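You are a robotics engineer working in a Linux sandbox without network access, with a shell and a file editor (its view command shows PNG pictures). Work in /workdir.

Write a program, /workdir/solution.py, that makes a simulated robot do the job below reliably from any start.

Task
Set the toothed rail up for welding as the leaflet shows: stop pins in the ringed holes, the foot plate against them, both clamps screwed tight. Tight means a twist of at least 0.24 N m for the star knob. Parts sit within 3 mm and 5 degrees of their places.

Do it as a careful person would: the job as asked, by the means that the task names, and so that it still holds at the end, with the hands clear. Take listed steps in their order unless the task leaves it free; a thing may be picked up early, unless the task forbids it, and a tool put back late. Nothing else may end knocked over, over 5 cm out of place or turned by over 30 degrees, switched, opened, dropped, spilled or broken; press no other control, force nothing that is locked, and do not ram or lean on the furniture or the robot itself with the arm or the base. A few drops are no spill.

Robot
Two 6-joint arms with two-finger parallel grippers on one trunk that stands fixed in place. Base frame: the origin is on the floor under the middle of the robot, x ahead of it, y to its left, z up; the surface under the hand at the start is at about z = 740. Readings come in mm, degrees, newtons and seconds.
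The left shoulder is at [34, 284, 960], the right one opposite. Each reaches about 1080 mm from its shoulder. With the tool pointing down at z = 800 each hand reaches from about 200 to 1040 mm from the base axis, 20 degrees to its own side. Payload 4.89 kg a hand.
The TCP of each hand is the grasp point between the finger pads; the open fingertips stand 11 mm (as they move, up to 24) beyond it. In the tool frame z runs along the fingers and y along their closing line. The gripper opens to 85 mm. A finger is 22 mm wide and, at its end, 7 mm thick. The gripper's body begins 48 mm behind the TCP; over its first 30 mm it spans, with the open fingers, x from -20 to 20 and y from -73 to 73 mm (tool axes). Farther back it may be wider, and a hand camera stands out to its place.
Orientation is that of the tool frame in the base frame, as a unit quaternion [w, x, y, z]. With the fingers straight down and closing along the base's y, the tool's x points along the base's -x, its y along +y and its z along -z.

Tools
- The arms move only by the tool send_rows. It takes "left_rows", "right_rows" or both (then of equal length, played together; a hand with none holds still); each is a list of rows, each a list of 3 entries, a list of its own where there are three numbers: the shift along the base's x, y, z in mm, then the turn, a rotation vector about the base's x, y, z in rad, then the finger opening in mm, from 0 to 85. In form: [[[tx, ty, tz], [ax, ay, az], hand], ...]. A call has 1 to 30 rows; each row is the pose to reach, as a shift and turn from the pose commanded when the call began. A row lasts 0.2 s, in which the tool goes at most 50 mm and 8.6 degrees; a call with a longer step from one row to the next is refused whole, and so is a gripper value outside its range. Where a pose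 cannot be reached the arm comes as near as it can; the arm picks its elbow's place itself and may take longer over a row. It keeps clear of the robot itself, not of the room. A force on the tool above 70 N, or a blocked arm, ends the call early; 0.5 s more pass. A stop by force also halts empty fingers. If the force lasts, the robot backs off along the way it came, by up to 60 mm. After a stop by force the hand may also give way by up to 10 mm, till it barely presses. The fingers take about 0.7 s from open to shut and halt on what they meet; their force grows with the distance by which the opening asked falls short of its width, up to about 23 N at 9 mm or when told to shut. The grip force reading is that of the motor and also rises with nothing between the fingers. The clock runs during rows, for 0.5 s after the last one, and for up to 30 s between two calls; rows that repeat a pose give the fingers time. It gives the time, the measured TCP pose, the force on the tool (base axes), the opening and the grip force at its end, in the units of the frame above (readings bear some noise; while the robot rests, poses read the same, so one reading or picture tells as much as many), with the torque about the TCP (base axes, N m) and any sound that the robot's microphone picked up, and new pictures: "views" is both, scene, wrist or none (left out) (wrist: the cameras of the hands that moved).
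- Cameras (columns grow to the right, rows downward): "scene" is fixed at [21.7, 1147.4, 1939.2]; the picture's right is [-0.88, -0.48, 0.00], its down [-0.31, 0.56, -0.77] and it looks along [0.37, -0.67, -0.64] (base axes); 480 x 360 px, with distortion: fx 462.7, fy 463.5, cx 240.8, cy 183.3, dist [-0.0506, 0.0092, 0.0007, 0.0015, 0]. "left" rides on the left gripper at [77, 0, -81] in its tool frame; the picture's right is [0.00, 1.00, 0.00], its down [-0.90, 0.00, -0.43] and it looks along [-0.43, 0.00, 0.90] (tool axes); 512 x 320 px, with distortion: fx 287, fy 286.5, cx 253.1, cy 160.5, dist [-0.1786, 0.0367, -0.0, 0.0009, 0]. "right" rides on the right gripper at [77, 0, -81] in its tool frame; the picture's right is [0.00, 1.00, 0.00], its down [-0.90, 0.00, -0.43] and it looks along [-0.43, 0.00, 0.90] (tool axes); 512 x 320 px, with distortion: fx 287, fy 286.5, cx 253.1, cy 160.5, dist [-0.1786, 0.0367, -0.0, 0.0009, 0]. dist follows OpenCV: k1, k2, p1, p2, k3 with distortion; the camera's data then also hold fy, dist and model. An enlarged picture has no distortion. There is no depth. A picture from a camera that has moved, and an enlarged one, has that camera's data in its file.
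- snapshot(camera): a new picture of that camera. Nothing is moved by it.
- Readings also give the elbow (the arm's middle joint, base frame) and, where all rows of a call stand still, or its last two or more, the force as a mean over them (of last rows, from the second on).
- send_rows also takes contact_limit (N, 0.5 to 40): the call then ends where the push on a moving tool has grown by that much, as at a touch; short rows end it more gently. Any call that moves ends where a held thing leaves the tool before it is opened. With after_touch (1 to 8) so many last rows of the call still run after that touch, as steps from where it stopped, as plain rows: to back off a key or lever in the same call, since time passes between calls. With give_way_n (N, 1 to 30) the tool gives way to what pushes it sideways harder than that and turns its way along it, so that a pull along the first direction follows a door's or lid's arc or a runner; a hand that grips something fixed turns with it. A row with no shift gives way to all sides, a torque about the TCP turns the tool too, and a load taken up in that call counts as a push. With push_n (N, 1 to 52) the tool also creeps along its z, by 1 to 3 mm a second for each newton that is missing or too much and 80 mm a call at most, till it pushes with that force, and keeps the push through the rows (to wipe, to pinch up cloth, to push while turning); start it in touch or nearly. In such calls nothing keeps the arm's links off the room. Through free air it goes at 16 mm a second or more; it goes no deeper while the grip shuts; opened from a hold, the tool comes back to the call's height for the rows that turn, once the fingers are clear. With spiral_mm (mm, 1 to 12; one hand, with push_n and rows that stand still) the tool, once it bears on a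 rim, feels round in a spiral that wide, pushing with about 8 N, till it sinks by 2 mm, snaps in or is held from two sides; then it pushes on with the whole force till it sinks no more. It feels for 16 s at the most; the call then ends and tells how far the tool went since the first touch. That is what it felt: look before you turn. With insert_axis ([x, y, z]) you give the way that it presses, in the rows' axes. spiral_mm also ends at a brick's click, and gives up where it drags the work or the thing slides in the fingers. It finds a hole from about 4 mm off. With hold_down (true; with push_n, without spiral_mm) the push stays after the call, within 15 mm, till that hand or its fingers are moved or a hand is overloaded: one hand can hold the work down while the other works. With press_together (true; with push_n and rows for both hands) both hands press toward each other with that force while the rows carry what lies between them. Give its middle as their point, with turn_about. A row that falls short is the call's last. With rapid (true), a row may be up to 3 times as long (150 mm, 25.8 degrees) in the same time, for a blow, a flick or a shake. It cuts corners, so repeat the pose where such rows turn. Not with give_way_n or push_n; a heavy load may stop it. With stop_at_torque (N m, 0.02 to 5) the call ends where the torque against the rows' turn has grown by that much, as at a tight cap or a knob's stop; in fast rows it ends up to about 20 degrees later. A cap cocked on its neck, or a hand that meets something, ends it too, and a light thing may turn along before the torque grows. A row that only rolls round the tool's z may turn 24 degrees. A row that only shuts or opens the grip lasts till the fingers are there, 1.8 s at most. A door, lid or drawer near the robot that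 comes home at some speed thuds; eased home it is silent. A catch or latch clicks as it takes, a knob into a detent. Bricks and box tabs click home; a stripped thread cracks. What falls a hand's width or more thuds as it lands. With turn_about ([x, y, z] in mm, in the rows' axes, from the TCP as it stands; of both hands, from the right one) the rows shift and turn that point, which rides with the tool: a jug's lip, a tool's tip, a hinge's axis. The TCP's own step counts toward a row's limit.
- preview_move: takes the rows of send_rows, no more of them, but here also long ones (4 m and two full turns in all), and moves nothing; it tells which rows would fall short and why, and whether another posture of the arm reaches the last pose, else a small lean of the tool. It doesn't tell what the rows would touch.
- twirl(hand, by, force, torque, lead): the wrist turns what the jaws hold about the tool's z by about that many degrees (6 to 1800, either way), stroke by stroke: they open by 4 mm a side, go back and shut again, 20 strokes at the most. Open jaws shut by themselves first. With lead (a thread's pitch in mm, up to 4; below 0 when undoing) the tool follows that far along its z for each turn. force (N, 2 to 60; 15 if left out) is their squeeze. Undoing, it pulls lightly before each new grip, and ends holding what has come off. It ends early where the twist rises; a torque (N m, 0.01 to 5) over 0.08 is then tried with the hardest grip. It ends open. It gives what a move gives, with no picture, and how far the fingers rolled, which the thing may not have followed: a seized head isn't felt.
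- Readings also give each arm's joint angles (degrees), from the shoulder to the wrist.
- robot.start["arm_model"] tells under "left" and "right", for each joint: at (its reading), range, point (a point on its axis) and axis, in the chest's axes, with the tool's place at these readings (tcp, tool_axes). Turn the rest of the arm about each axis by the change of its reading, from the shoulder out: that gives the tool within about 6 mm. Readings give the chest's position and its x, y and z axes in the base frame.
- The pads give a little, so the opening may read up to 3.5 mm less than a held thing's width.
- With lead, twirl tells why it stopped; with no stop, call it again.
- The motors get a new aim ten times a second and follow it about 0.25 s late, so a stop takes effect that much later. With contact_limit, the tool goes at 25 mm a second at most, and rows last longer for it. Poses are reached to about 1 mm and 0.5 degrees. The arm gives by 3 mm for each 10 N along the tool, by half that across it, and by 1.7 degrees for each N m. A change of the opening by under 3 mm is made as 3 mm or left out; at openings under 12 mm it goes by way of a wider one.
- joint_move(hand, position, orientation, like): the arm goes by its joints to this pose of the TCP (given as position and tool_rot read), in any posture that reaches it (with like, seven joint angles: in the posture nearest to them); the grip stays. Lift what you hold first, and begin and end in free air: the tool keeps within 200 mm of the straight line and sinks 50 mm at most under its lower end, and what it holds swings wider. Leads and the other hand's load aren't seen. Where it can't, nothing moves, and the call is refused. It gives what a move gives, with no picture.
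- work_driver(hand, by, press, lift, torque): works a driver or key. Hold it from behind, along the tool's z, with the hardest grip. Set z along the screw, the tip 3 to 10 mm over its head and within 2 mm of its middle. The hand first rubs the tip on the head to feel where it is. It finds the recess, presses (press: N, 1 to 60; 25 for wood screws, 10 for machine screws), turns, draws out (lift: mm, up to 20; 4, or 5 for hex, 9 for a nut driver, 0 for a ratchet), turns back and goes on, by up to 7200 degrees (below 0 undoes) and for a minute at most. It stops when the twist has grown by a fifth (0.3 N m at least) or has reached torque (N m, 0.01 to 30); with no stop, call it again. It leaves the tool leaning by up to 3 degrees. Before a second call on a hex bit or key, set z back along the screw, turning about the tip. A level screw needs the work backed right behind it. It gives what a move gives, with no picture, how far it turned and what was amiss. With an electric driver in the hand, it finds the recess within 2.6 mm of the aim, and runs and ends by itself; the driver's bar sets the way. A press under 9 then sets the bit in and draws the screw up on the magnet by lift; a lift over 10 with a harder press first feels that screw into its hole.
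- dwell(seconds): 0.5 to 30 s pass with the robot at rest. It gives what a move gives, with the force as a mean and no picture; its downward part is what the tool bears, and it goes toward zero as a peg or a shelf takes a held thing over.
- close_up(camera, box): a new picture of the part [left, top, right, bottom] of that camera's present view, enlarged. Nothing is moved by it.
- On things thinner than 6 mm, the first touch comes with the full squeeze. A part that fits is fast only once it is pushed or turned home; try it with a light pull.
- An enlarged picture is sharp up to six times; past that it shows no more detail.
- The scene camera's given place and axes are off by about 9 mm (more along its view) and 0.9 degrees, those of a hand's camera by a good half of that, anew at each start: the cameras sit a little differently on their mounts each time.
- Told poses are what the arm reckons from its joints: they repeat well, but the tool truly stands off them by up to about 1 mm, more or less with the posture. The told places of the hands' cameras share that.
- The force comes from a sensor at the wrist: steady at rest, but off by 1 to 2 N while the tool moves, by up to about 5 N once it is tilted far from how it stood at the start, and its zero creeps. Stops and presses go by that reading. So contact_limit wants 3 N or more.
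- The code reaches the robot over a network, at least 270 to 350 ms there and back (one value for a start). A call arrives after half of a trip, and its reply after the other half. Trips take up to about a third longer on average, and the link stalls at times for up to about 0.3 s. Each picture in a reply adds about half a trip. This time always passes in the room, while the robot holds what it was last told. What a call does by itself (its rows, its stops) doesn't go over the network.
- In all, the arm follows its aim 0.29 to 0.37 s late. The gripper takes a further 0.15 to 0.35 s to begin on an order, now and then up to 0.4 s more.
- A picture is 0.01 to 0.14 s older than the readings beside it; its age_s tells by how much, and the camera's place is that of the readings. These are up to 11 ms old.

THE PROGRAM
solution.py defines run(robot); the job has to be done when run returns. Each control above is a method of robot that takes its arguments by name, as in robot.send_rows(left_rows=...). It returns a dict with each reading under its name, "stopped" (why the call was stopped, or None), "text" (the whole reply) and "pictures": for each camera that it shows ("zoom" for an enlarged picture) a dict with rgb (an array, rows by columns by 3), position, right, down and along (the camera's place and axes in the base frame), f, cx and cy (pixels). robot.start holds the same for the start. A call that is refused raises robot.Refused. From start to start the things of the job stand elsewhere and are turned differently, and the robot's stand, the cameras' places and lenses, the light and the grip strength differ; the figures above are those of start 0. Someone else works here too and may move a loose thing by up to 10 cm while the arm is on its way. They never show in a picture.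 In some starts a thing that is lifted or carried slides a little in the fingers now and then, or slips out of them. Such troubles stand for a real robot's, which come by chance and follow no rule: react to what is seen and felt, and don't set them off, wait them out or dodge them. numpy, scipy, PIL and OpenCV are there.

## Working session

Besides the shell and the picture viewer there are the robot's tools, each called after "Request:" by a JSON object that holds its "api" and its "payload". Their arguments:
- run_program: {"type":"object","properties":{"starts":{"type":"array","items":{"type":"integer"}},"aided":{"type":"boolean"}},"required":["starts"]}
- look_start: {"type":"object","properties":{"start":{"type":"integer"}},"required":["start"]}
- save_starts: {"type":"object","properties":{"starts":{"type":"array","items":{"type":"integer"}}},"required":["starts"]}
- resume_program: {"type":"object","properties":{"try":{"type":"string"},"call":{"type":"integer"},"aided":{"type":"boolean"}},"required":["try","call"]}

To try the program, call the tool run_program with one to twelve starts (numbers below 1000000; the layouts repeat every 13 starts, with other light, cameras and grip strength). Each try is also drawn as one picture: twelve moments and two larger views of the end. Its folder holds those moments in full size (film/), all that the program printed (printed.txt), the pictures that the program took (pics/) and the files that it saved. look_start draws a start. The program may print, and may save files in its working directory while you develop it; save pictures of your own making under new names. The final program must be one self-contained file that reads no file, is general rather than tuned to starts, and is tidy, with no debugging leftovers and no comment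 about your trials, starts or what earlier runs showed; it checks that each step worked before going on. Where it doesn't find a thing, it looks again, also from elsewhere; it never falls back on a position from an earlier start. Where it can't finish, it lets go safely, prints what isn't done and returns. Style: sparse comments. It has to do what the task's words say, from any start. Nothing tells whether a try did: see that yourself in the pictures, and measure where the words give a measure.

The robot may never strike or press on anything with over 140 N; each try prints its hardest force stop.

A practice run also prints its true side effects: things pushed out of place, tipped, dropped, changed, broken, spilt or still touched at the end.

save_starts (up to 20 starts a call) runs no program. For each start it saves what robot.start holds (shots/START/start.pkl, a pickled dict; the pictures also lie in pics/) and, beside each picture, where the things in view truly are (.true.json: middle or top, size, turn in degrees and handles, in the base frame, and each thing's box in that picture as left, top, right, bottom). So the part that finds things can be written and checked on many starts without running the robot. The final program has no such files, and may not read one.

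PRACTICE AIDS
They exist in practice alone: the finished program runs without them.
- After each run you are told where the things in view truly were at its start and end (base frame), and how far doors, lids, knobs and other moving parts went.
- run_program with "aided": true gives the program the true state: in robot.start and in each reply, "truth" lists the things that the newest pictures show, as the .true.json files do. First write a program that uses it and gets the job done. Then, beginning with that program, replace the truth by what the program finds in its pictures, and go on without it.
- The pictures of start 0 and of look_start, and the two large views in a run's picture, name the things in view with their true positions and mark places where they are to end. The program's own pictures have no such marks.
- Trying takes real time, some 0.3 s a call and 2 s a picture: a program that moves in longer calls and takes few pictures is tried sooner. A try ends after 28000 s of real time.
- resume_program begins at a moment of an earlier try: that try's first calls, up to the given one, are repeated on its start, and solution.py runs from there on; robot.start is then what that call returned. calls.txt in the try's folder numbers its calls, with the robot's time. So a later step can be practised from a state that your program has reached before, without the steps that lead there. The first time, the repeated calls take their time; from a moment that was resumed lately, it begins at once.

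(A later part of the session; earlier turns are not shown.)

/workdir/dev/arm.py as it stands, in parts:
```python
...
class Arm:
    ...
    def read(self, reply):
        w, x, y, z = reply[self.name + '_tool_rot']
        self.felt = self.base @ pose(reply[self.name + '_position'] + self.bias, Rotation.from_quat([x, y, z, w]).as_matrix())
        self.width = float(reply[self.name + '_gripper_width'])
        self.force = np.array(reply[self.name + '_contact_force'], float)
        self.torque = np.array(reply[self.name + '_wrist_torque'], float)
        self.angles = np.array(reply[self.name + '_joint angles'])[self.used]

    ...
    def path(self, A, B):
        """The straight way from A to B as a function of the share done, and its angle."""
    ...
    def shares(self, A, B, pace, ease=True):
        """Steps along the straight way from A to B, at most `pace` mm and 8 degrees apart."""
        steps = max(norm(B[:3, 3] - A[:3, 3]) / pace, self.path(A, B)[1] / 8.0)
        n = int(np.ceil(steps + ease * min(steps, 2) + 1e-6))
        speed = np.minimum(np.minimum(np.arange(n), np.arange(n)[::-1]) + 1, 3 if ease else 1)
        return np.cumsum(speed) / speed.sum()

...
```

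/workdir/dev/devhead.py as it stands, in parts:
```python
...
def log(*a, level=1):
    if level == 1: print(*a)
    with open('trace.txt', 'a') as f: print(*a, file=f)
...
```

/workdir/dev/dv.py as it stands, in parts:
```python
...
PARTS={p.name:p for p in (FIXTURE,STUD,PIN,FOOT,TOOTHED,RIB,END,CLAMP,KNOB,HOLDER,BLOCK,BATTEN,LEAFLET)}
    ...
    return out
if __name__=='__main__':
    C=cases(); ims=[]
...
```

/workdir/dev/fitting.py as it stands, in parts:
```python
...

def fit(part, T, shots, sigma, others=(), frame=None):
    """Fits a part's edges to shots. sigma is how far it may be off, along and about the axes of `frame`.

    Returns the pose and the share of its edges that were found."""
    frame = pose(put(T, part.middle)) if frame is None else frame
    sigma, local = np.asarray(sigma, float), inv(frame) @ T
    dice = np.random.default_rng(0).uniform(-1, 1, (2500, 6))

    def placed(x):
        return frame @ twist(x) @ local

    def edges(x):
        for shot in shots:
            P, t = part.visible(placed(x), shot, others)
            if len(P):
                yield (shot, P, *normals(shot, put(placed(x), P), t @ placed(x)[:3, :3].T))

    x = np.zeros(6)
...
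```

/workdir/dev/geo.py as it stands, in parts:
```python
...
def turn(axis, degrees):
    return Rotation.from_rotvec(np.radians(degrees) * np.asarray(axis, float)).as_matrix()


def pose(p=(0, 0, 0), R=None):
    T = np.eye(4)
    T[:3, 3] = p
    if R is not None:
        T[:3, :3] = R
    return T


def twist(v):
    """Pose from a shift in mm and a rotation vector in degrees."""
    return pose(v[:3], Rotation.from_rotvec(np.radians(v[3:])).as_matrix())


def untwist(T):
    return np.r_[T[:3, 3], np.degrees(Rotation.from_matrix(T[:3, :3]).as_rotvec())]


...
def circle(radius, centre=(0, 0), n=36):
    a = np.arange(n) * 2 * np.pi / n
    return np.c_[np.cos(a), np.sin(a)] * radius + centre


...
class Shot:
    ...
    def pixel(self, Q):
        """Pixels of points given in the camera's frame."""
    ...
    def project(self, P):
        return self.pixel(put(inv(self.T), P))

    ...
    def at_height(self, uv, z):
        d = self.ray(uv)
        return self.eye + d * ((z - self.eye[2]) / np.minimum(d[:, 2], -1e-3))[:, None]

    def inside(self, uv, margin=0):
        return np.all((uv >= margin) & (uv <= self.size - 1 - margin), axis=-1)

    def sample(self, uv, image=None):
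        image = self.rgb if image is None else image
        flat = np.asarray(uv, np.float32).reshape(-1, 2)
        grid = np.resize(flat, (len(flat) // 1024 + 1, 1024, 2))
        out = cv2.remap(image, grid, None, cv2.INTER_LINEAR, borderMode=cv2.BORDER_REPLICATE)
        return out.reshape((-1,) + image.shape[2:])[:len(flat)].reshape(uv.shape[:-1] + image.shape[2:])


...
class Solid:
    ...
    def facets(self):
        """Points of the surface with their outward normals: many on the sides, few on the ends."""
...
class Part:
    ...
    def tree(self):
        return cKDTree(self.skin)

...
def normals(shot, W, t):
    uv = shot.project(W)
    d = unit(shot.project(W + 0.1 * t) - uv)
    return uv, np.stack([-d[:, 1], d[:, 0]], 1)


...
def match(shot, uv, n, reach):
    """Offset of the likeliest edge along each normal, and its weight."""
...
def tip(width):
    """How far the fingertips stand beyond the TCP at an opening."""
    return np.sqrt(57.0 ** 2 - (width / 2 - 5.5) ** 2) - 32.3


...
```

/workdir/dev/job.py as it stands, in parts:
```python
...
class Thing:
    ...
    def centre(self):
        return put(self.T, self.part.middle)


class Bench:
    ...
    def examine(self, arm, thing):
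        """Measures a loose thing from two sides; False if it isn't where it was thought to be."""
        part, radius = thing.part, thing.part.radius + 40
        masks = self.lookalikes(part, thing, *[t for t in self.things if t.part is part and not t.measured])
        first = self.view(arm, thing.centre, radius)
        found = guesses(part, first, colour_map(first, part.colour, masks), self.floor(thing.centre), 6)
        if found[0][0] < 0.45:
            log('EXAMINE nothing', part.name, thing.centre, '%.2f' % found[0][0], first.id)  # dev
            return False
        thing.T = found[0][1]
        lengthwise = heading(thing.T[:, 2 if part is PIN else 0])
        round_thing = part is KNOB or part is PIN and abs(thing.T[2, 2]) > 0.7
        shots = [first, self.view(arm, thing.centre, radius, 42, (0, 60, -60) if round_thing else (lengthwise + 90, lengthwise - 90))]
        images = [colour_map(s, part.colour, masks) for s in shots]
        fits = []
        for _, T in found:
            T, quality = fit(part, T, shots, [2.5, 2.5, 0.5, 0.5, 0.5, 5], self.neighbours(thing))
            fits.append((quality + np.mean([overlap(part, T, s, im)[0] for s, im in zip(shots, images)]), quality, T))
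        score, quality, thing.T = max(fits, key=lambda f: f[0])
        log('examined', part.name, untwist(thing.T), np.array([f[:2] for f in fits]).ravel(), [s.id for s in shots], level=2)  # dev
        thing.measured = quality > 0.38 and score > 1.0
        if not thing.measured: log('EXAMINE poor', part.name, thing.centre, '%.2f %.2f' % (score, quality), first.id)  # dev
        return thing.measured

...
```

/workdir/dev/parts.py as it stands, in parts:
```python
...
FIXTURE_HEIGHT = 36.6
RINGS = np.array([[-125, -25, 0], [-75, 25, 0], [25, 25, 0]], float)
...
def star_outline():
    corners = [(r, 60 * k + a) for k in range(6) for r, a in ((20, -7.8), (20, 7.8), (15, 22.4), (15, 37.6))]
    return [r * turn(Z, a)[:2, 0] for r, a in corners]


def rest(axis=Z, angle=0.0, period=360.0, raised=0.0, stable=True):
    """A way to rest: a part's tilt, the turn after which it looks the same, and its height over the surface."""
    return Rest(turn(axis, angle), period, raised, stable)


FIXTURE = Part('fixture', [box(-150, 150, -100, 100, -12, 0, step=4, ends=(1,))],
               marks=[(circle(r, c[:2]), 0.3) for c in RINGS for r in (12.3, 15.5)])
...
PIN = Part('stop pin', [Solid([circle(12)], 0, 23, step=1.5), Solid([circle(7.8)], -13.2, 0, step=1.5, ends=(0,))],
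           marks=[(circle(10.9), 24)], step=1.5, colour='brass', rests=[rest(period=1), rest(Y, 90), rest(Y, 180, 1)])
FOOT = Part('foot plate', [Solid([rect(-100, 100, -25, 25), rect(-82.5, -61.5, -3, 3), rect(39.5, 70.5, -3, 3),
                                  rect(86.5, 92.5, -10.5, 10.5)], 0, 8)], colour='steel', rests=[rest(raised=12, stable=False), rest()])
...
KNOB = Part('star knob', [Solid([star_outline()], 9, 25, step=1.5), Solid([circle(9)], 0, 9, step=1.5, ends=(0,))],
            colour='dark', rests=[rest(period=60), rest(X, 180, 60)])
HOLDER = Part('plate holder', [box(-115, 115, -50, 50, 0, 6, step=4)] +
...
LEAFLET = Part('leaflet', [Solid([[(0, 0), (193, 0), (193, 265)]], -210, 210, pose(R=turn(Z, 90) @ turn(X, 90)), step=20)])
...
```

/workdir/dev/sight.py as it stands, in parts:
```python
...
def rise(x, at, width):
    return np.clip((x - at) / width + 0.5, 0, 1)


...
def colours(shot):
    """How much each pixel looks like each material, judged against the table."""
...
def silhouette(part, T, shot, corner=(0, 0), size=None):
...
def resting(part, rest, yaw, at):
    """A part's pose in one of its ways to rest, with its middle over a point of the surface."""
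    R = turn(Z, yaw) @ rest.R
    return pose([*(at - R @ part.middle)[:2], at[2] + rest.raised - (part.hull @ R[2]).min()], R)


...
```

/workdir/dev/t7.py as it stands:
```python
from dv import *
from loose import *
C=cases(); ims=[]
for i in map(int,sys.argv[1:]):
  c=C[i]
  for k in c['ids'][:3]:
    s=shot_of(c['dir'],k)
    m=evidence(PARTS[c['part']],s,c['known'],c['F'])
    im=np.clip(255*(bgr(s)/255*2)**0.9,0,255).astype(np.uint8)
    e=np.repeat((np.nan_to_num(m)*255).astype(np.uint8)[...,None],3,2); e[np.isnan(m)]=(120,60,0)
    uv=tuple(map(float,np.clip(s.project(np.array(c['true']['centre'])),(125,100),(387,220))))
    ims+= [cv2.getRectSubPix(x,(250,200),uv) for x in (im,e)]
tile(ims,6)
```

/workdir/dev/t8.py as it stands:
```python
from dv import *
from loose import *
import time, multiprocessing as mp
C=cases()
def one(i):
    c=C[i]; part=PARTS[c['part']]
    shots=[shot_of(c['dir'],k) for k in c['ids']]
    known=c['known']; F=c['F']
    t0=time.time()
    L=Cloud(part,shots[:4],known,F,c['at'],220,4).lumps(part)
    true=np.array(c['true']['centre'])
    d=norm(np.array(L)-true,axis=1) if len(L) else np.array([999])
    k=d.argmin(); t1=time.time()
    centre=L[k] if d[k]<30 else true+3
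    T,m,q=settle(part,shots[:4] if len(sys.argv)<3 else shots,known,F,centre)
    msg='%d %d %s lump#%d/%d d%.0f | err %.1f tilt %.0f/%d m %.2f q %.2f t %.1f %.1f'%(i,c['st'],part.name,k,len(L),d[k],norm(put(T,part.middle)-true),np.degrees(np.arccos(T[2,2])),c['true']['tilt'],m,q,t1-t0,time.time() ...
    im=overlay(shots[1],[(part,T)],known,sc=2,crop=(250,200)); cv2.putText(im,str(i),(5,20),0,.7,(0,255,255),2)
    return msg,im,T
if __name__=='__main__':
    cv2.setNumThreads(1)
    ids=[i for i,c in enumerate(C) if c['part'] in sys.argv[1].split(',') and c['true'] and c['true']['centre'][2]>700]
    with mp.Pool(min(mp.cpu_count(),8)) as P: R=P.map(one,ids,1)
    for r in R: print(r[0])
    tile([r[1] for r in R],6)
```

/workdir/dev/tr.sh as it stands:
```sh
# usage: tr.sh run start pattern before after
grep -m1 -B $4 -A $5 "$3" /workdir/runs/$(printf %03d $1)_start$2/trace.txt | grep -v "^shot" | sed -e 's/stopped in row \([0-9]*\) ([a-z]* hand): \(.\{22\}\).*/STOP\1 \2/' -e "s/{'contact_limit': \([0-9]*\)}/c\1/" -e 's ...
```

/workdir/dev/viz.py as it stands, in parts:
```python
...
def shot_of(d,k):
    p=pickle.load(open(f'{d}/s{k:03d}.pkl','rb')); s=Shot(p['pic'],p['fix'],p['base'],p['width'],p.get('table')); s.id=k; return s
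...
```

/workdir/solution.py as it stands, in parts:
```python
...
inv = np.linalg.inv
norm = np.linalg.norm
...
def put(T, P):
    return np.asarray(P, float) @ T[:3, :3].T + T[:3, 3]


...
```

View /tmp/a.png

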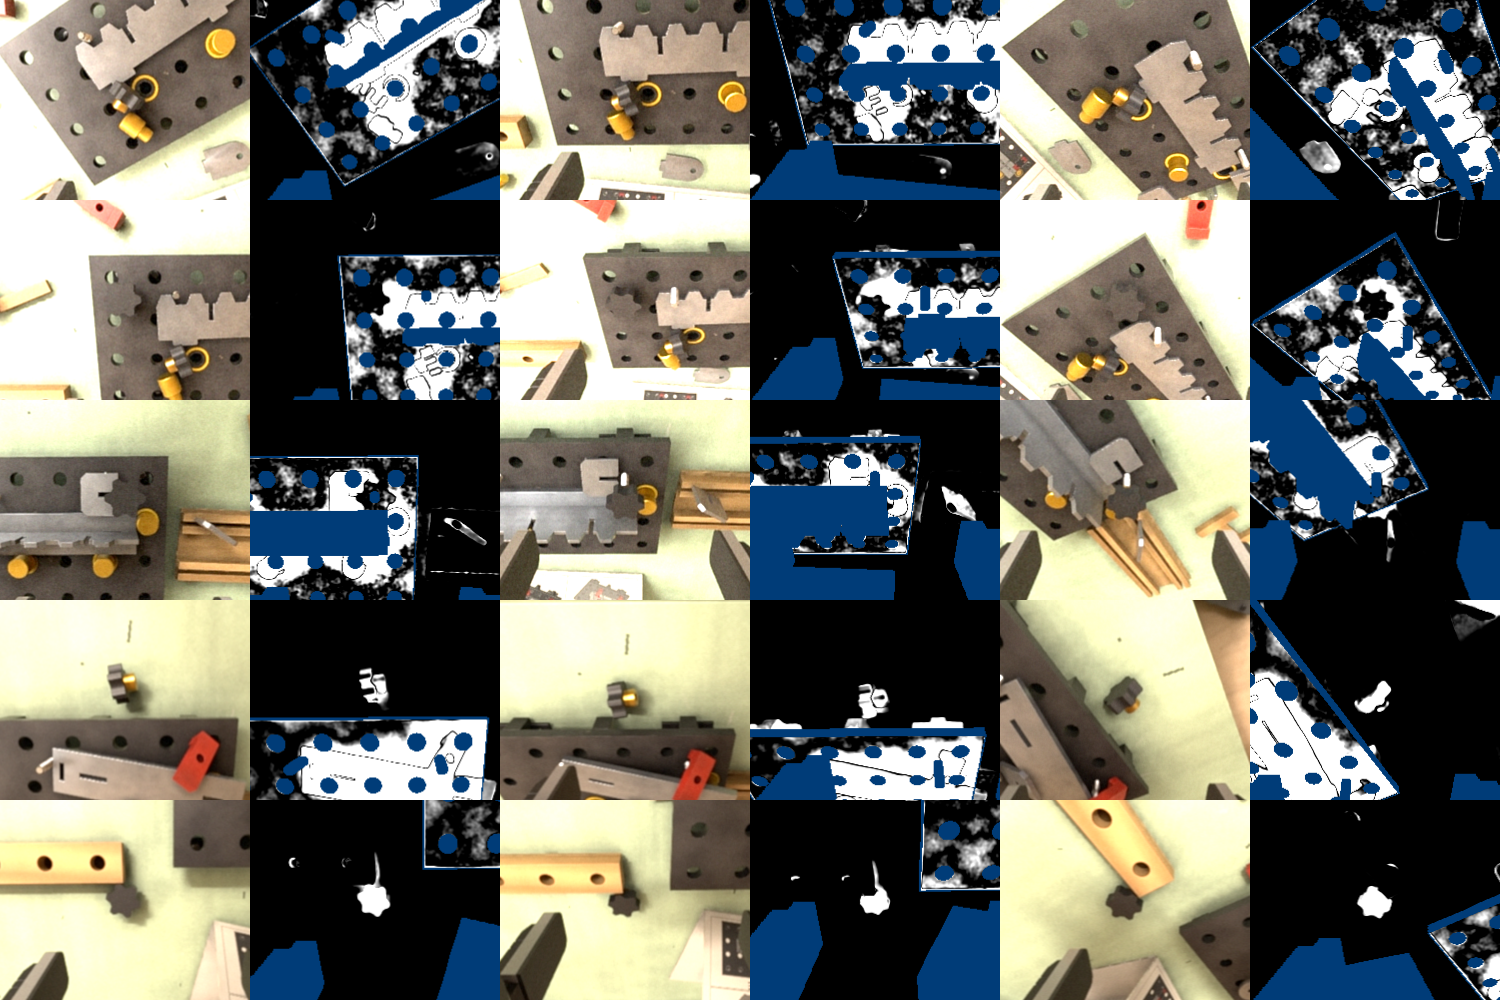

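```bash
cd /workdir/dev; cat > loose.py <<'E'
from sight import *  # dev


def depth_map(shot, known):
    """How far off the known things are, pixel by pixel."""
    P = np.vstack([put(T, part.skin) for part, T in known if part is not LEAFLET])
    uv = np.round(shot.project(P)).astype(int)
    keep, depth = shot.inside(uv), np.full(shot.size[::-1], 1e4, np.float32)
    np.minimum.at(depth, (uv[keep, 1], uv[keep, 0]), norm(P[keep] - shot.eye, axis=1).astype(np.float32))
    return cv2.erode(depth, np.ones((int(shot.f[0] / 130) + 1,) * 2, np.uint8))


def disc(radius):
    return cv2.getStructuringElement(cv2.MORPH_ELLIPSE, (2 * int(radius) + 1,) * 2)


def evidence(part, shot, known, F):
    """How much each pixel looks like a part; not a number where a known thing looks alike."""
    scale = shot.f[0] / (shot.eye[2] - F[2, 3] + 40)

    def covered(things, margin=1.0):
        return cv2.dilate(np.max([silhouette(p, T, shot) for p, T in [*shot.screens, *things]], 0), disc(1 + margin * scale)) > 0

    image = colours(shot)[part.colour].copy()
    v, u = np.mgrid[:shot.size[1], :shot.size[0]]
    P = put(inv(F), shot.at_height(np.c_[u.ravel(), v.ravel()], F[2, 3]))[:, :2].reshape(*u.shape, 2)
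    top = np.all(np.abs(P) < (147, 97), axis=2)
    rings = (norm(P[:, :, None] - RINGS[:, :2], axis=3).min(2) < 18)
    bare = top & ~rings & (norm(P % 50 - 25, axis=2) > 10.5) & ~covered([k for k in known if k[0] is not FIXTURE], 2.5)
    brass = colours(shot)['brass'] * ~(rings | covered([k for k in known if k[0] is PIN]))
    if part.family == 'grey':
        image[covered([(FIXTURE, F)])] = np.nan
    if part.family == 'grey' and bare.sum() > 2000:
        light = np.log(cv2.GaussianBlur(shot.rgb, (0, 0), 1).mean(2) + 4)
        if part is KNOB:
            # A knob has the fixture's own tone, so there it shows only by its outline.
            sharp = np.hypot(*np.gradient(light)) * bare
            outline = (sharp > 4.5 * np.median(sharp[bare])).astype(np.uint8)
            filled = cv2.morphologyEx(cv2.morphologyEx(outline, cv2.MORPH_CLOSE, disc(20 * scale)), cv2.MORPH_OPEN, disc(3 * scale))
            image[bare] = filled[bare]
        else:
            x, y = np.moveaxis(P / 100, 2, 0)
            terms = np.stack([x ** 0, x, y, x * x, x * y, y * y], 2)
            lighter = light - np.percentile(light[bare], 35)
            for spread in (0.15, 0.1, 0.06, 0.06):
                w = 1 / (1 + (lighter[bare][::7] / spread) ** 2)
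                lighter = light - terms @ np.linalg.lstsq(terms[bare][::7] * w[:, None], light[bare][::7] * w, rcond=None)[0]
            image[top] = (rise(lighter, 0.16, 0.14) * colours(shot)['grey'])[top]
    image[covered([(p, T) for p, T in known if p.family == part.family and p is not FIXTURE])] = np.nan
    if part is KNOB:
        image[brass > 0.5] = 1
    return image.astype(np.float32)


class Cloud:
    """Where in a box of space several shots agree that there is something of a part's colour."""

    def __init__(self, part, shots, known, F, centre, half, cell):
        table = F[2, 3] - FIXTURE_HEIGHT
        self.part, self.low, self.cell = part, np.r_[centre[:2] - half, table - 10], cell
        shape = (np.array([2 * half, 2 * half, 140]) / cell).astype(int)
        self.P = P = self.low + cell * np.indices(shape).reshape(3, -1).T
        self.facets = np.random.default_rng(0).permutation(np.vstack([s.facets() for s in part.solids]))
        total, count, shown = np.zeros((3, len(P)), np.float32)
        for shot in shots:
            uv = shot.project(P)
            value = shot.sample(uv, evidence(part, shot, known, F))
            clear = shot.inside(uv) & (norm(P - shot.eye, axis=1) < shot.sample(uv, depth_map(shot, known)) + 1)
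            valid = clear & ~np.isnan(value)
            total += np.where(valid, np.log(0.04 + np.nan_to_num(value)), 0)
            count += valid
            shown += clear
        V = np.where(count > 1, np.exp(total / np.maximum(count, 1)), np.nan)
        V[(shown == 0) | (P[:, 2] < table) | (count == 1) & (total < -1)] = 0
        self.V = V.reshape(shape).astype(np.float32)

    def blurred(self, mm):
        weight = gaussian_filter(1.0 - np.isnan(self.V), mm / self.cell)
        return np.where(weight > 0.3, gaussian_filter(np.nan_to_num(self.V), mm / self.cell) / np.maximum(weight, 0.3), np.nan)

    def lumps(self):
        """The middles of the lumps that are about as big as the part, the likeliest first."""
        labels = label(np.nan_to_num(self.V) > 0.5, np.ones((3, 3, 3)))[0].ravel()
        sizes = np.bincount(labels) * self.cell ** 3 / self.part.volume
        found = []
        for k in np.flatnonzero((sizes > 0.1) & (sizes < 15)):
            P = self.P[labels == k]
            found.append((abs(np.log(sizes[k] / 1.5)), np.r_[P[:, :2].mean(0), np.percentile(P[:, 2], 35)]))
        return [at for _, at in sorted(found, key=lambda f: f[0])]

    def merit(self, V, step, n, R, p):
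        """How well the part's surface follows the cloud's, for many turns R and middles p."""
        points = np.vstack([self.facets[:n, :3] - self.part.middle + side * step * self.facets[:n, 3:] for side in (-0.7, 1)])
        merits = []
        for k in range(0, len(R), 2000):
            cells = np.float32(R[k:k + 2000] / self.cell) @ np.float32(points.T)
            cells += ((p[k:k + 2000] - self.low) / self.cell + 0.5)[..., None]
            inner, outer = np.split(V.ravel()[np.ravel_multi_index(cells.astype(np.int32).swapaxes(0, 1), V.shape, mode='clip')], 2, 1)
            merits.append(np.nansum(inner - outer, 1) + 0.3 * np.nansum(inner - 0.7, 1))
        return np.concatenate(merits) / (len(points) / 2)

    def poses(self, centre, keep):
        """The part's likeliest poses near a point, by a random search that narrows step by step."""
        part, dice, n = self.part, np.random.default_rng(0), int(2500 * self.part.radius)
        R, p = Rotation.random(n, dice).as_matrix(), centre + dice.normal(0, 3 + part.radius / 7, (n, 3)) * (1, 1, 0.7)
        best = np.argsort(-self.merit(self.blurred(3), 3.5, 60, R, p))[:300]
        R, p = R[best], p[best]
        lever = np.minimum(part.radius, np.ptp(part.hull, axis=0)[[1, 0, 0]] + 20) / 2
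        for blur, spreads, n in ((2.5, (4, 3, 2.5, 2), 80), (1, (2, 1.5, 1, 1, 0.6, 0.6), 200)):
            V = self.blurred(blur)
            for spread in spreads:
                moves = dice.normal(0, spread, (24 * len(R), 6)) * dice.uniform(0, 1, (24 * len(R), 6))
                moves[::24] = 0
                R, p = np.repeat(R, 24, 0) @ Rotation.from_rotvec(moves[:, 3:] / lever).as_matrix(), np.repeat(p, 24, 0) + moves[:, :3]
                merits = self.merit(V, 2 + blur / 2, n, R, p).reshape(-1, 24)
                best = merits.argmax(1) + 24 * np.arange(len(merits))
                R, p = R[best], p[best]
        found = []
        for k in np.argsort(-merits.max(1)):
            T = pose(p[k] - R[k] @ part.middle, R[k])
            if len(found) < keep and all(part.tree.query(put(inv(U) @ T, part.hull))[0].max() > 3 for U in found):
                found.append(T)
        return found


def flipped(part, T, axis):
    """A pose turned over about the middle of the part's main body."""
    body = part.solids[0]
    middle = put(body.frame, np.r_[body.loops[0].min(0) + body.loops[0].max(0), sum(body.z)] / 2)
    return T @ pose(middle, turn(axis, 180)) @ pose(-middle)


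def settle(part, shots, known, F, centre):
    """The pose of a part that lies anyhow near a point, and how sure it is."""
    cloud = Cloud(part, shots, known, F, centre, part.radius + 35, 1.5 if part.radius < 50 else 2.5)
    others = [(p, T) for p, T in known if norm(put(T, p.middle) - centre) < 120 + p.radius]
    V, tilt = cloud.blurred(1), min(5.0, 150 / part.radius)

    def judged(T, spread=1.0):
        T, quality = fit(part, T, shots, spread * np.array([1.5, 1.5, 1.5, tilt, tilt, tilt]), others)
        return quality + 0.4 * cloud.merit(V, 2.5, 300, T[None, :3, :3], put(T, part.middle)[None])[0], quality, T

    fits = sorted(map(judged, cloud.poses(centre, 6)), key=lambda f: -f[0])
    fits += [judged(flipped(part, f[2], axis)) for f in fits[:2] for axis in (X, Y, Z)]
    if part is KNOB:
        fits += [judged(resting(part, part.rests[0], yaw, np.r_[centre[:2], F[2, 3]]), 2.5) for yaw in (0, 20, 40)]
    score, quality, T = judged(max(fits, key=lambda f: f[0])[2], 0.5)
    log('settled', part.name, untwist(T), '%.2f %.2f' % (score, quality), np.array([f[0] for f in fits]), [s.id for s in shots], level=2)  # dev
    return flipped(part, T, X) if part is FOOT and T[2, 2] < 0 else T, score
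E
python3 - <<'E'
s=open('/workdir/dev/t8.py').read()
s=s.replace(".lumps(part)",".lumps()").replace("T,m,q=settle","T,m=settle").replace("m %.2f q %.2f","score %.2f").replace("m,q,t1","m,t1")
open('/workdir/dev/t8.py','w').write(s)
E
OMP_NUM_THREADS=1 python3 t8.py "rib,end plate,foot plate" | cut -c1-80;  OMP_NUM_THREADS=1 python3 t8.py "stop pin,clamp,star knob"| cut -c1-80; python3 t7.py 26 27 41 16 17
```

```text
3 45 foot plate lump#0/2 d1 | err 0.9 tilt 0/0 score 0.97 t 0.9 4.8
4 45 end plate lump#3/9 d3 | err 18.1 tilt 93/98 score 0.30 t 0.9 2.8
5 45 rib lump#7/10 d48 | err 0.9 tilt 0/0 score 0.94 t 0.8 2.5
6 45 rib lump#1/7 d42 | err 16.7 tilt 92/98 score 0.40 t 0.8 2.5
11 46 end plate lump#0/1 d10 | err 2.2 tilt 89/90 score 1.09 t 0.8 2.9
12 46 rib lump#0/2 d75 | err 10.2 tilt 94/98 score 0.55 t 0.8 2.8
13 46 rib lump#0/1 d79 | err 1.9 tilt 92/91 score 0.87 t 0.8 2.9
21 47 foot plate lump#0/2 d7 | err 1.1 tilt 9/9 score 0.94 t 0.8 4.6
22 47 end plate lump#3/7 d18 | err 1.5 tilt 90/90 score 1.06 t 0.8 2.9
23 47 rib lump#1/4 d4 | err 0.9 tilt 180/180 score 0.91 t 0.8 2.7
24 47 rib lump#3/7 d3 | err 1.0 tilt 91/90 score 0.97 t 0.8 2.6
29 50 end plate lump#0/1 d5 | err 2.0 tilt 89/90 score 1.00 t 0.8 3.2
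30 50 rib lump#0/4 d6 | err 2.6 tilt 90/90 score 1.03 t 0.8 3.1
31 50 rib lump#2/3 d17 | err 2.9 tilt 98/98 score 0.91 t 0.8 2.8
36 51 end plate lump#0/4 d12 | err 2.6 tilt 46/47 score 0.93 t 0.8 3.2
37 51 rib lump#0/3 d7 | err 2.3 tilt 0/0 score 0.93 t 0.8 2.8
38 51 rib lump#2/8 d6 | err 2.4 tilt 91/90 score 1.05 t 0.9 3.2
43 52 end plate lump#0/3 d5 | err 1.7 tilt 90/90 score 0.93 t 0.8 3.0
44 52 rib lump#1/2 d5 | err 2.5 tilt 89/90 score 0.91 t 0.9 3.0
0 45 stop pin lump#0/5 d1 | err 1.2 tilt 2/0 score 1.02 t 0.8 2.4
1 45 stop pin lump#0/4 d1 | err 1.2 tilt 2/0 score 1.05 t 0.7 2.3
2 45 stop pin lump#2/5 d14 | err 33.9 tilt 3/90 score 0.98 t 0.7 2.5
7 45 clamp lump#0/1 d3 | err 0.7 tilt 6/4 score 0.87 t 0.7 2.9
8 45 clamp lump#0/2 d4 | err 0.9 tilt 10/9 score 1.02 t 0.7 3.1
9 45 star knob lump#2/8 d7 | err 2.1 tilt 96/90 score 0.70 t 0.8 3.4
10 45 star knob lump#3/8 d7 | err 2.6 tilt 179/180 score 0.79 t 0.8 3.2
14 46 clamp lump#0/1 d8 | err 1.6 tilt 45/44 score 0.82 t 0.7 3.4
15 46 clamp lump#0/2 d6 | err 5.0 tilt 95/9 score 0.59 t 0.7 2.9
16 46 star knob lump#0/7 d4 | err 1.5 tilt 95/90 score 0.64 t 0.8 3.6
17 46 star knob lump#0/4 d4 | err 3.2 tilt 52/0 score 0.49 t 0.8 3.2
18 47 stop pin lump#0/4 d5 | err 1.6 tilt 91/90 score 1.00 t 0.7 2.6
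19 47 stop pin lump#1/3 d4 | err 1.3 tilt 1/0 score 0.96 t 0.8 2.3
20 47 stop pin lump#1/3 d2 | err 1.1 tilt 91/90 score 1.03 t 0.7 2.2
25 47 clamp lump#0/1 d2 | err 0.5 tilt 178/180 score 1.04 t 0.7 2.9
26 47 star knob lump#7/13 d16 | err 17.9 tilt 92/90 score 0.41 t 0.8 3.1
27 47 star knob lump#4/13 d53 | err 1.5 tilt 2/0 score 0.48 t 0.8 3.2
28 49 stop pin lump#0/4 d3 | err 2.0 tilt 92/90 score 1.02 t 0.7 2.3
32 50 clamp lump#0/1 d4 | err 1.3 tilt 1/0 score 0.85 t 0.7 3.3
33 50 clamp lump#0/1 d5 | err 4.2 tilt 9/9 score 1.02 t 0.7 3.0
34 50 star knob lump#0/2 d4 | err 3.6 tilt 2/0 score 0.77 t 0.8 3.3
35 50 star knob lump#0/12 d7 | err 2.4 tilt 53/52 score 0.71 t 0.8 3.5
39 51 clamp lump#0/1 d4 | err 2.1 tilt 11/9 score 1.03 t 0.7 3.1
40 51 clamp lump#0/2 d4 | err 2.1 tilt 10/9 score 0.99 t 0.7 3.1
41 51 star knob lump#1/10 d34 | err 2.1 tilt 1/0 score 0.59 t 0.8 3.8
42 51 star knob lump#6/9 d33 | err 34.7 tilt 88/0 score 0.26 t 0.8 3.4
46 52 clamp lump#0/1 d4 | err 1.5 tilt 1/0 score 1.05 t 0.7 3.1
47 52 clamp lump#0/1 d5 | err 1.4 tilt 0/0 score 1.07 t 0.7 3.0
48 52 star knob lump#0/6 d2 | err 1.7 tilt 1/0 score 0.93 t 0.8 3.3
49 52 star knob lump#1/9 d2 | err 2.0 tilt 1/0 score 0.96 t 0.8 3.3
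```

View /tmp/a.png

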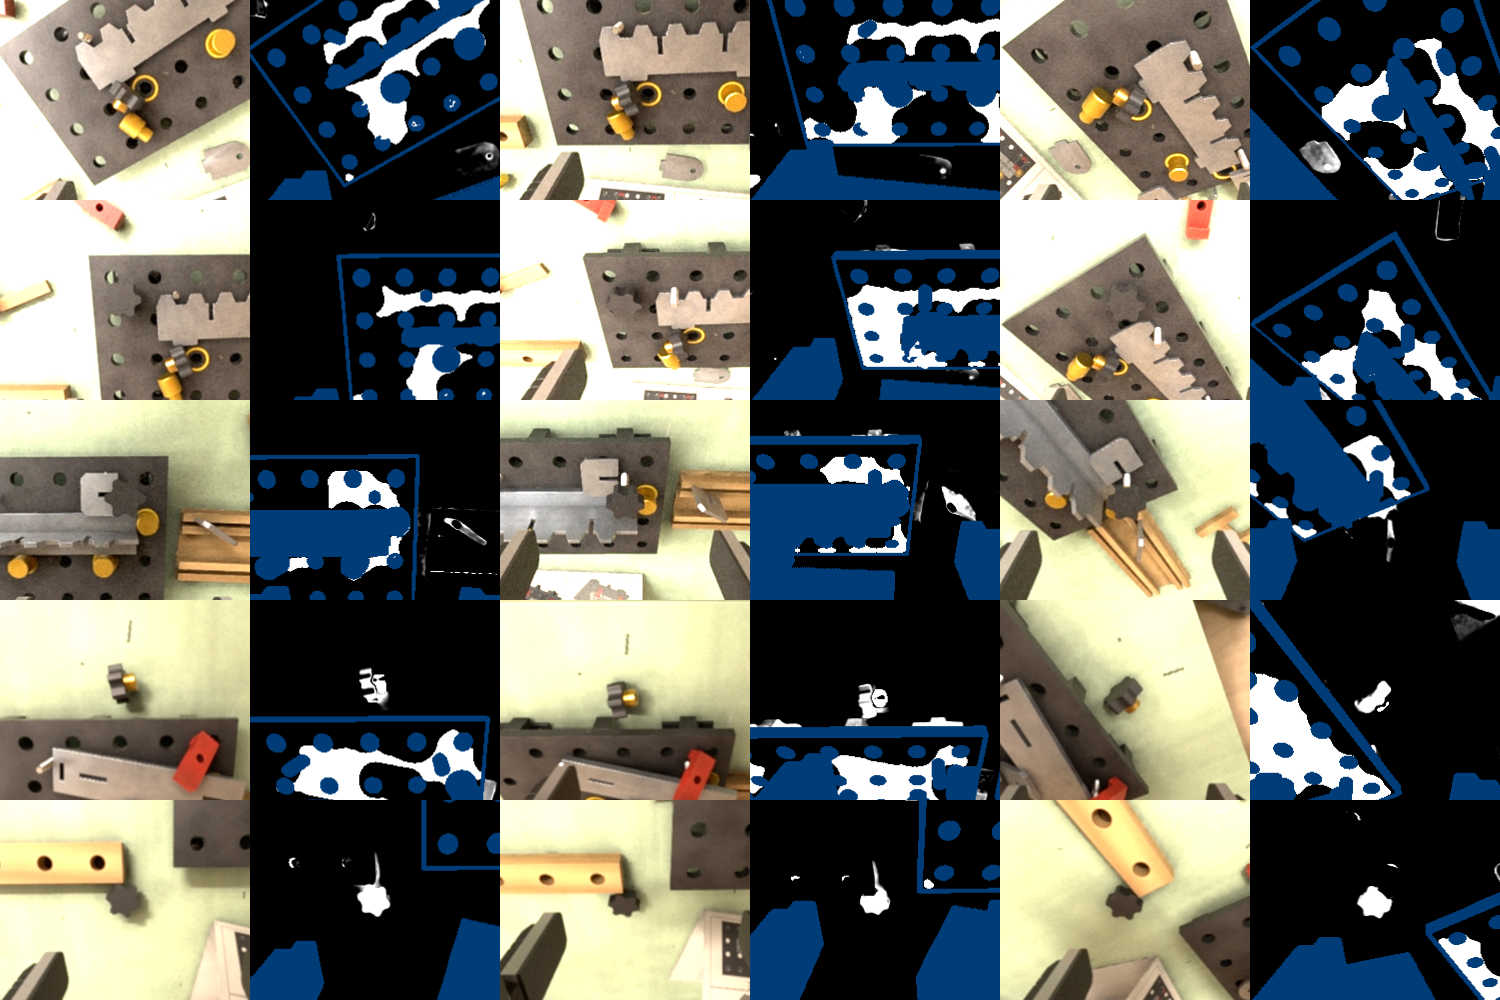

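```bash
cd /workdir/dev; python3 - <<'E'
s=open('loose.py').read()
a=s.index('def disc('); b=s.index('class Cloud')
s=s[:a]+'''def covered(shot, things):
    return cv2.dilate(np.max([silhouette(p, T, shot) for p, T in [*shot.screens, *things]], 0), np.ones((5, 5), np.uint8)) > 0


def lightness(shot):
    return np.log(cv2.GaussianBlur(shot.rgb, (0, 0), 1).mean(2) + 4)


def evidence(part, shot, known, F):
    """How much each pixel looks like a part; not a number where a known thing looks alike."""
    image = colours(shot)[part.colour].copy()
    v, u = np.mgrid[:shot.size[1], :shot.size[0]]
    P = put(inv(F), shot.at_height(np.c_[u.ravel(), v.ravel()], F[2, 3]))[:, :2].reshape(*u.shape, 2)
    top, rings = np.all(np.abs(P) < (148, 98), axis=2), norm(P[:, :, None] - RINGS[:, :2], axis=3).min(2) < 18
    bare = top & ~rings & (norm(P % 50 - 25, axis=2) > 10.5) & ~covered(shot, [k for k in known if k[0] is not FIXTURE])
    if part.family == 'grey':
        image[covered(shot, [(FIXTURE, F)])] = np.nan
    if part.colour == 'steel' and bare.sum() > 2000:
        # On the fixture, steel is what is lighter than the fixture's own smooth shading.
        light, (x, y) = lightness(shot), np.moveaxis(P / 100, 2, 0)
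        terms = np.stack([x ** 0, x, y, x * x, x * y, y * y], 2)
        lighter = light - np.percentile(light[bare], 35)
        for spread in (0.15, 0.1, 0.06, 0.06):
            w = 1 / (1 + (lighter[bare][::7] / spread) ** 2)
            lighter = light - terms @ np.linalg.lstsq(terms[bare][::7] * w[:, None], light[bare][::7] * w, rcond=None)[0]
        image[top] = (rise(lighter, 0.16, 0.14) * colours(shot)['grey'])[top]
    image[covered(shot, [(p, T) for p, T in known if p.family == part.family and p is not FIXTURE])] = np.nan
    if part is KNOB:
        image[(colours(shot)['brass'] > 0.5) & ~rings & ~covered(shot, [k for k in known if k[0] is PIN])] = 1
    return image.astype(np.float32)


def stars(shots, known, F):
    """Where the outline of an upright knob seems to show on the fixture, whose tone it shares."""
    y, x = np.mgrid[-120:121, -170:171]
    P, edges = put(F, np.dstack([x, y, np.full(x.shape, 25)])), []
    for shot in shots:
        sharp, uv = np.hypot(*np.gradient(lightness(shot))), shot.project(P)
        hidden = shot.sample(uv, np.float32(covered(shot, [k for k in known if k[0] is not FIXTURE]))) + ~shot.inside(uv)
        edges.append(np.where(hidden, 0.3, shot.sample(uv, np.float32(sharp / (sharp + 0.02)))))
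    scores = []
    for yaw in range(0, 60, 6):
        line, body = np.zeros((2, 45, 45), np.float32)
        corners = np.round(8 * (star_outline() @ turn(Z, yaw)[:2, :2].T + 22)).astype(np.int32)
        cv2.polylines(line, [corners], True, 1, shift=3)
        cv2.circle(body, (22, 22), 13, 1, -1)
        scores.append(cv2.filter2D(np.mean(edges, 0).astype(np.float32), -1, line / line.sum() - body / body.sum()))
    score = np.where((np.abs(x) < 150) & (np.abs(y) < 100), np.max(scores, 0), 0)
    return [P.reshape(-1, 3)[score.argmax()] - 12 * Z]


'''+s[b:]
s=s.replace('''def settle(part, shots, known, F, centre):
    """The pose of a part that lies anyhow near a point, and how sure it is."""''','''def settle(part, shots, known, F, centre, seeds=()):
    """How sure it is that a part lies anyhow near a point, and its pose. Seeds are poses worth a try."""''')
s=s.replace('''    if part is KNOB:
        fits += [judged(resting(part, part.rests[0], yaw, np.r_[centre[:2], F[2, 3]]), 2.5) for yaw in (0, 20, 40)]
''','''    fits += [judged(T, 2.5) for T in seeds]
''')
s=s.replace("    return flipped(part, T, X) if part is FOOT and T[2, 2] < 0 else T, score","    return score, flipped(part, T, X) if part is FOOT and T[2, 2] < 0 else T")
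open('loose.py','w').write(s)
s=open('parts.py').read()
s=s.replace("rests=[rest(period=60), rest(X, 180, 60)])","rests=[rest(period=60), rest(X, 180, 60), rest(X, 90), rest(X, 52)])")
open('parts.py','w').write(s)
s=open('t8.py').read()
s=s.replace("    true=np.array","    if part is KNOB: L=stars(shots[:4],known,F)+L\n    true=np.array")
s=s.replace("T,m=settle(part,shots[:4] if len(sys.argv)<3 else shots,known,F,centre)","fl=np.r_[centre[:2],F[2,3] if np.all(np.abs(put(inv(F),centre)[:2])<(150,100)) else F[2,3]-FIXTURE_HEIGHT]\n    m,T=settle(part,shots[:4],known,F,centre,[resting(part,r,y,fl) for r in part.rests for y in np.arange(0,r.period,30)] if part is KNOB else [])")
open('t8.py','w').write(s)
E
python3 - <<'E'
import sys; sys.path.insert(0,'/workdir/dev')
from parts import *
S=np.array(star_outline()); print(S[:8].round(1)); 
for r in KNOB.rests: print(np.sort((KNOB.hull@r.R[2]))[:10].round(1))
E
OMP_NUM_THREADS=1 python3 t8.py "star knob"| cut -c1-80
```

```text
[[19.8 -2.7]
 [19.8  2.7]
 [13.9  5.7]
 [11.9  9.2]
 [12.3 15.8]
 [ 7.6 18.5]
 [ 2.  14.9]
 [-2.  14.9]]
[0. 0. 0. 0. 0. 0. 0. 0. 0. 0.]
[-25. -25. -25. -25. -25. -25. -25. -25. -25. -25.]
[-18.5 -18.5 -18.5 -18.5 -15.8 -15.8 -15.8 -15.8 -14.9 -14.9]
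[-9.1 -9.1 -7.1 -7.  -7.  -6.9 -6.9 -6.7 -6.7 -6.2]
9 45 star knob lump#2/4 d7 | err 2.1 tilt 96/90 score 0.70 t 0.9 6.1
10 45 star knob lump#3/5 d7 | err 2.6 tilt 179/180 score 0.79 t 0.9 6.2
16 46 star knob lump#1/3 d4 | err 1.5 tilt 95/90 score 0.64 t 0.9 6.4
17 46 star knob lump#1/3 d4 | err 1.3 tilt 1/0 score 0.72 t 0.9 6.4
26 47 star knob lump#1/5 d29 | err 33.9 tilt 58/90 score 0.45 t 0.8 6.3
27 47 star knob lump#0/5 d1 | err 1.4 tilt 2/0 score 0.49 t 0.8 6.5
34 50 star knob lump#1/2 d4 | err 3.6 tilt 2/0 score 0.77 t 0.8 6.1
35 50 star knob lump#1/3 d7 | err 2.4 tilt 53/52 score 0.71 t 0.9 6.7
41 51 star knob lump#1/3 d114 | err 27.3 tilt 8/0 score 0.27 t 0.9 7.0
42 51 star knob lump#0/2 d91 | err 26.9 tilt 4/0 score 0.20 t 0.8 6.6
48 52 star knob lump#1/3 d2 | err 1.7 tilt 1/0 score 0.93 t 0.8 6.2
49 52 star knob lump#2/4 d2 | err 1.9 tilt 1/0 score 0.96 t 0.8 6.1
```

```bash
cd /workdir/dev; python3 - <<'E'
s=open('fitting.py').read()
s=s.replace("def fit(part, T, shots, sigma, others=(), frame=None):","def fit(part, T, shots, sigma, others=(), frame=None, crosswise=False):")
s=s.replace('''    Returns the pose and the share of its edges that were found."""''','''    With `crosswise`, only edges that run across the picture count. Returns the pose and the share of edges found."""''')
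s=s.replace('''            if len(P):
                yield (shot, P, *normals(shot, put(placed(x), P), t @ placed(x)[:3, :3].T))
''','''            uv, n = normals(shot, put(placed(x), P), t @ placed(x)[:3, :3].T)
            keep = np.abs(n[:, 1]) >= 0.6 * crosswise
            if keep.any():
                yield shot, P[keep], uv[keep], n[keep]
''')
open('fitting.py','w').write(s)
E
cat > t10.py <<'E'
from dv import *
from plan import *
import re, multiprocessing as mp
def data(name):
    out=[]
    for d in sorted(glob.glob('/workdir/runs/01[678]_*')):
        G=None
        for l in open(d+'/trace.txt'):
            if l.startswith('plan '+name):
                G=twist(np.array(l[l.index('[')+1:l.index(']')].split(),float)); n=0
            m=re.match(r'(in hand|SLID) '+name+r' \[(.*?)\].* (\d+)$',l)
            if m and G is not None:
                n+=1
                ch=np.array(m.group(2).split(),float)
                if n<=2: out.append((d,int(m.group(3)),G,ch))
    return out
FAR=[((0,0,0,0,0,0),[0.6,0,0.4,0,0.5,0],0),((0,0,0,0,0,0),[0.4,0,3,0,4,0],0.08),((0,0,0,0,0,0),[4,0,4,0,9,0],0.16)]+[((0,0,z,0,a,0),[1.5,0,3,0,4,0],0.2) for z in (11,22) for a in (-12,0,12)]
def one(a):
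    name,(d,k,G,ch),sim=a; part=PARTS[name]
    s=shot_of(d,k); pads=s.tool@pose((tip(5)-8)*Z)
    T=pads@inv(twist(sim))@inv(pads)@s.tool@inv(G)
    T,_=fit(part,T,[s],[0,0.6,0,0.3,0,0.4],(),pads)
    F=[fit(part,pads@twist(np.array(v,float))@inv(pads)@T,[s],sg,(),pads,True) for v,sg,_ in FAR]
    q=np.array([f[1] for f in F]); j=np.argmax(q-[f[2] for f in FAR])
    r=untwist(inv(pads)@F[j][0]@G@inv(s.tool)@pads)
    return '%s %d k%d %s %s'%(d[-11:],k,j,r[[0,2,4]].round(1),q)
if __name__=='__main__':
    cv2.setNumThreads(1)
    name=sys.argv[1]; sim=np.array(eval(sys.argv[2]),float)
    with mp.Pool(2) as P:
        for r in P.map(one,[(name,x,sim) for x in data(name)][::int(sys.argv[3])]): print(r)
E
sed -i 's/def plate(\*loops):\n//' parts.py; OMP_NUM_THREADS=1 python3 t10.py "toothed plate" "[0,0,0,0,0,0]" 1
```

```text
016_start26 79 k1 [ 0.  -0.6 -1.2] [0.47 0.73 0.8  0.16 0.25 0.33 0.16 0.18 0.12]
016_start26 80 k1 [ 0.  -0.4 -1.2] [0.43 0.71 0.73 0.11 0.11 0.22 0.16 0.29 0.14]
016_start31 64 k1 [ 0.  -0.3 -0.5] [0.47 0.57 0.57 0.19 0.14 0.28 0.11 0.17 0.07]
016_start31 65 k2 [1.5 3.  0.3] [0.01 0.4  0.73 0.11 0.16 0.11 0.2  0.23 0.11]
016_start32 77 k1 [-0.  -0.8 -0.5] [0.4  0.59 0.59 0.15 0.18 0.4  0.04 0.15 0.06]
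016_start32 78 k1 [-0.  -0.7 -0.4] [0.41 0.56 0.51 0.14 0.08 0.44 0.04 0.15 0.26]
017_start33 64 k1 [ 0.  -0.1 -1.4] [0.51 0.61 0.61 0.13 0.21 0.18 0.11 0.21 0.25]
017_start33 65 k1 [ 0.  -0.  -1.3] [0.54 0.72 0.6  0.18 0.22 0.19 0.11 0.22 0.31]
017_start34 65 k2 [ 1.2 -1.3  0.2] [0.5  0.59 0.78 0.09 0.27 0.29 0.08 0.13 0.14]
017_start34 66 k2 [ 0.8 -1.1 -0.1] [0.56 0.58 0.74 0.2  0.36 0.32 0.06 0.21 0.12]
017_start35 71 k1 [-0.  -0.7 -0.8] [0.36 0.57 0.57 0.1  0.19 0.41 0.03 0.22 0.14]
017_start35 72 k1 [ 0.  -0.6 -0.6] [0.46 0.58 0.58 0.14 0.16 0.37 0.07 0.12 0.23]
017_start36 73 k0 [-0. -0. -0.] [0.58 0.62 0.64 0.19 0.19 0.33 0.14 0.18 0.19]
017_start36 74 k0 [-0. -0. -0.] [0.46 0.51 0.61 0.11 0.   0.26 0.12 0.13 0.14]
017_start37 65 k0 [ 0.1 -0.1 -0.1] [0.75 0.79 0.75 0.19 0.34 0.28 0.1  0.16 0.23]
017_start37 66 k0 [-0.1 -0.1  0. ] [0.73 0.8  0.85 0.25 0.13 0.32 0.16 0.15 0.25]
017_start38 66 k1 [ 0.  -0.4 -1.1] [0.48 0.79 0.76 0.19 0.21 0.3  0.1  0.15 0.15]
017_start38 67 k1 [ 0.  -0.3 -1.1] [0.48 0.77 0.7  0.21 0.   0.28 0.1  0.16 0.37]
017_start39 78 k1 [ 0.  -0.3 -1. ] [0.46 0.66 0.59 0.18 0.22 0.25 0.11 0.1  0.28]
017_start39 79 k1 [ 0.  -0.4 -1.1] [0.42 0.58 0.53 0.2  0.12 0.24 0.11 0.11 0.3 ]
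017_start40 76 k0 [ 0.  -0.  -0.1] [0.68 0.72 0.72 0.15 0.14 0.4  0.11 0.2  0.08]
017_start40 77 k0 [ 0.  -0.  -0.1] [0.63 0.68 0.69 0.21 0.23 0.34 0.07 0.21 0.17]
017_start41 64 k1 [ 0.  -0.7 -0.5] [0.55 0.64 0.68 0.17 0.23 0.37 0.04 0.19 0.28]
017_start41 65 k1 [ 0.  -0.7 -0.5] [0.57 0.71 0.72 0.16 0.19 0.33 0.08 0.12 0.21]
017_start42 69 k1 [ 0.  -1.  -0.2] [0.46 0.58 0.57 0.13 0.13 0.21 0.09 0.12 0.27]
017_start42 70 k1 [-0.  -0.8 -0.7] [0.42 0.68 0.65 0.13 0.11 0.23 0.17 0.24 0.26]
017_start43 66 k1 [-0.  -0.6 -0.7] [0.48 0.71 0.72 0.19 0.05 0.32 0.19 0.21 0.24]
017_start43 67 k1 [0.  0.8 0.1] [0.43 0.64 0.64 0.14 0.15 0.09 0.07 0.25 0.01]
017_start43 89 k1 [ 0.   0.  -1.1] [0.59 0.71 0.73 0.15 0.25 0.27 0.17 0.3  0.27]
017_start43 90 k0 [ 0.1 -0.  -0.1] [0.57 0.63 0.68 0.24 0.16 0.2  0.06 0.26 0.07]
017_start44 64 k7 [ 0.5 21.8 -0.6] [0.09 0.34 0.32 0.28 0.15 0.22 0.16 0.64 0.35]
017_start44 65 k7 [ 0.9 21.8  1.3] [0.13 0.15 0.38 0.21 0.06 0.21 0.24 0.69 0.31]
018_start45 66 k0 [-0. -0.  0.] [0.59 0.66 0.67 0.18 0.23 0.35 0.08 0.13 0.07]
018_start45 67 k0 [ 0.1 -0.  -0.1] [0.71 0.78 0.78 0.25 0.25 0.42 0.08 0.13 0.08]
018_start46 64 k2 [ 1.  -0.9  0.6] [0.51 0.6  0.74 0.2  0.11 0.26 0.14 0.12 0.31]
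018_start46 65 k1 [ 0.1  0.4 -6. ] [0.14 0.65 0.71 0.21 0.24 0.3  0.13 0.14 0.39]
018_start47 66 k1 [-0.  -0.5 -0.4] [0.54 0.64 0.71 0.21 0.23 0.34 0.13 0.16 0.17]
018_start47 67 k2 [ 0.9 -1.2  0. ] [0.57 0.72 0.8  0.07 0.18 0.32 0.15 0.18 0.18]
018_start50 64 k1 [ 0.  -0.4  0.1] [0.53 0.62 0.64 0.12 0.08 0.14 0.1  0.14 0.16]
018_start50 65 k1 [ 0.  -0.4  0.2] [0.56 0.65 0.7  0.14 0.15 0.25 0.12 0.2  0.13]
018_start51 62 k1 [-0.  -0.4 -1.2] [0.62 0.78 0.75 0.2  0.23 0.21 0.05 0.27 0.35]
018_start51 63 k1 [-0.  -0.3 -1.1] [0.59 0.72 0.7  0.19 0.06 0.25 0.11 0.24 0.35]
018_start52 58 k1 [-0.  -1.  -1.6] [0.48 0.66 0.66 0.18 0.05 0.3  0.05 0.31 0.07]
018_start52 59 k1 [-0.  -1.  -1.6] [0.46 0.62 0.64 0.18 0.14 0.1  0.09 0.31 0.04]
```

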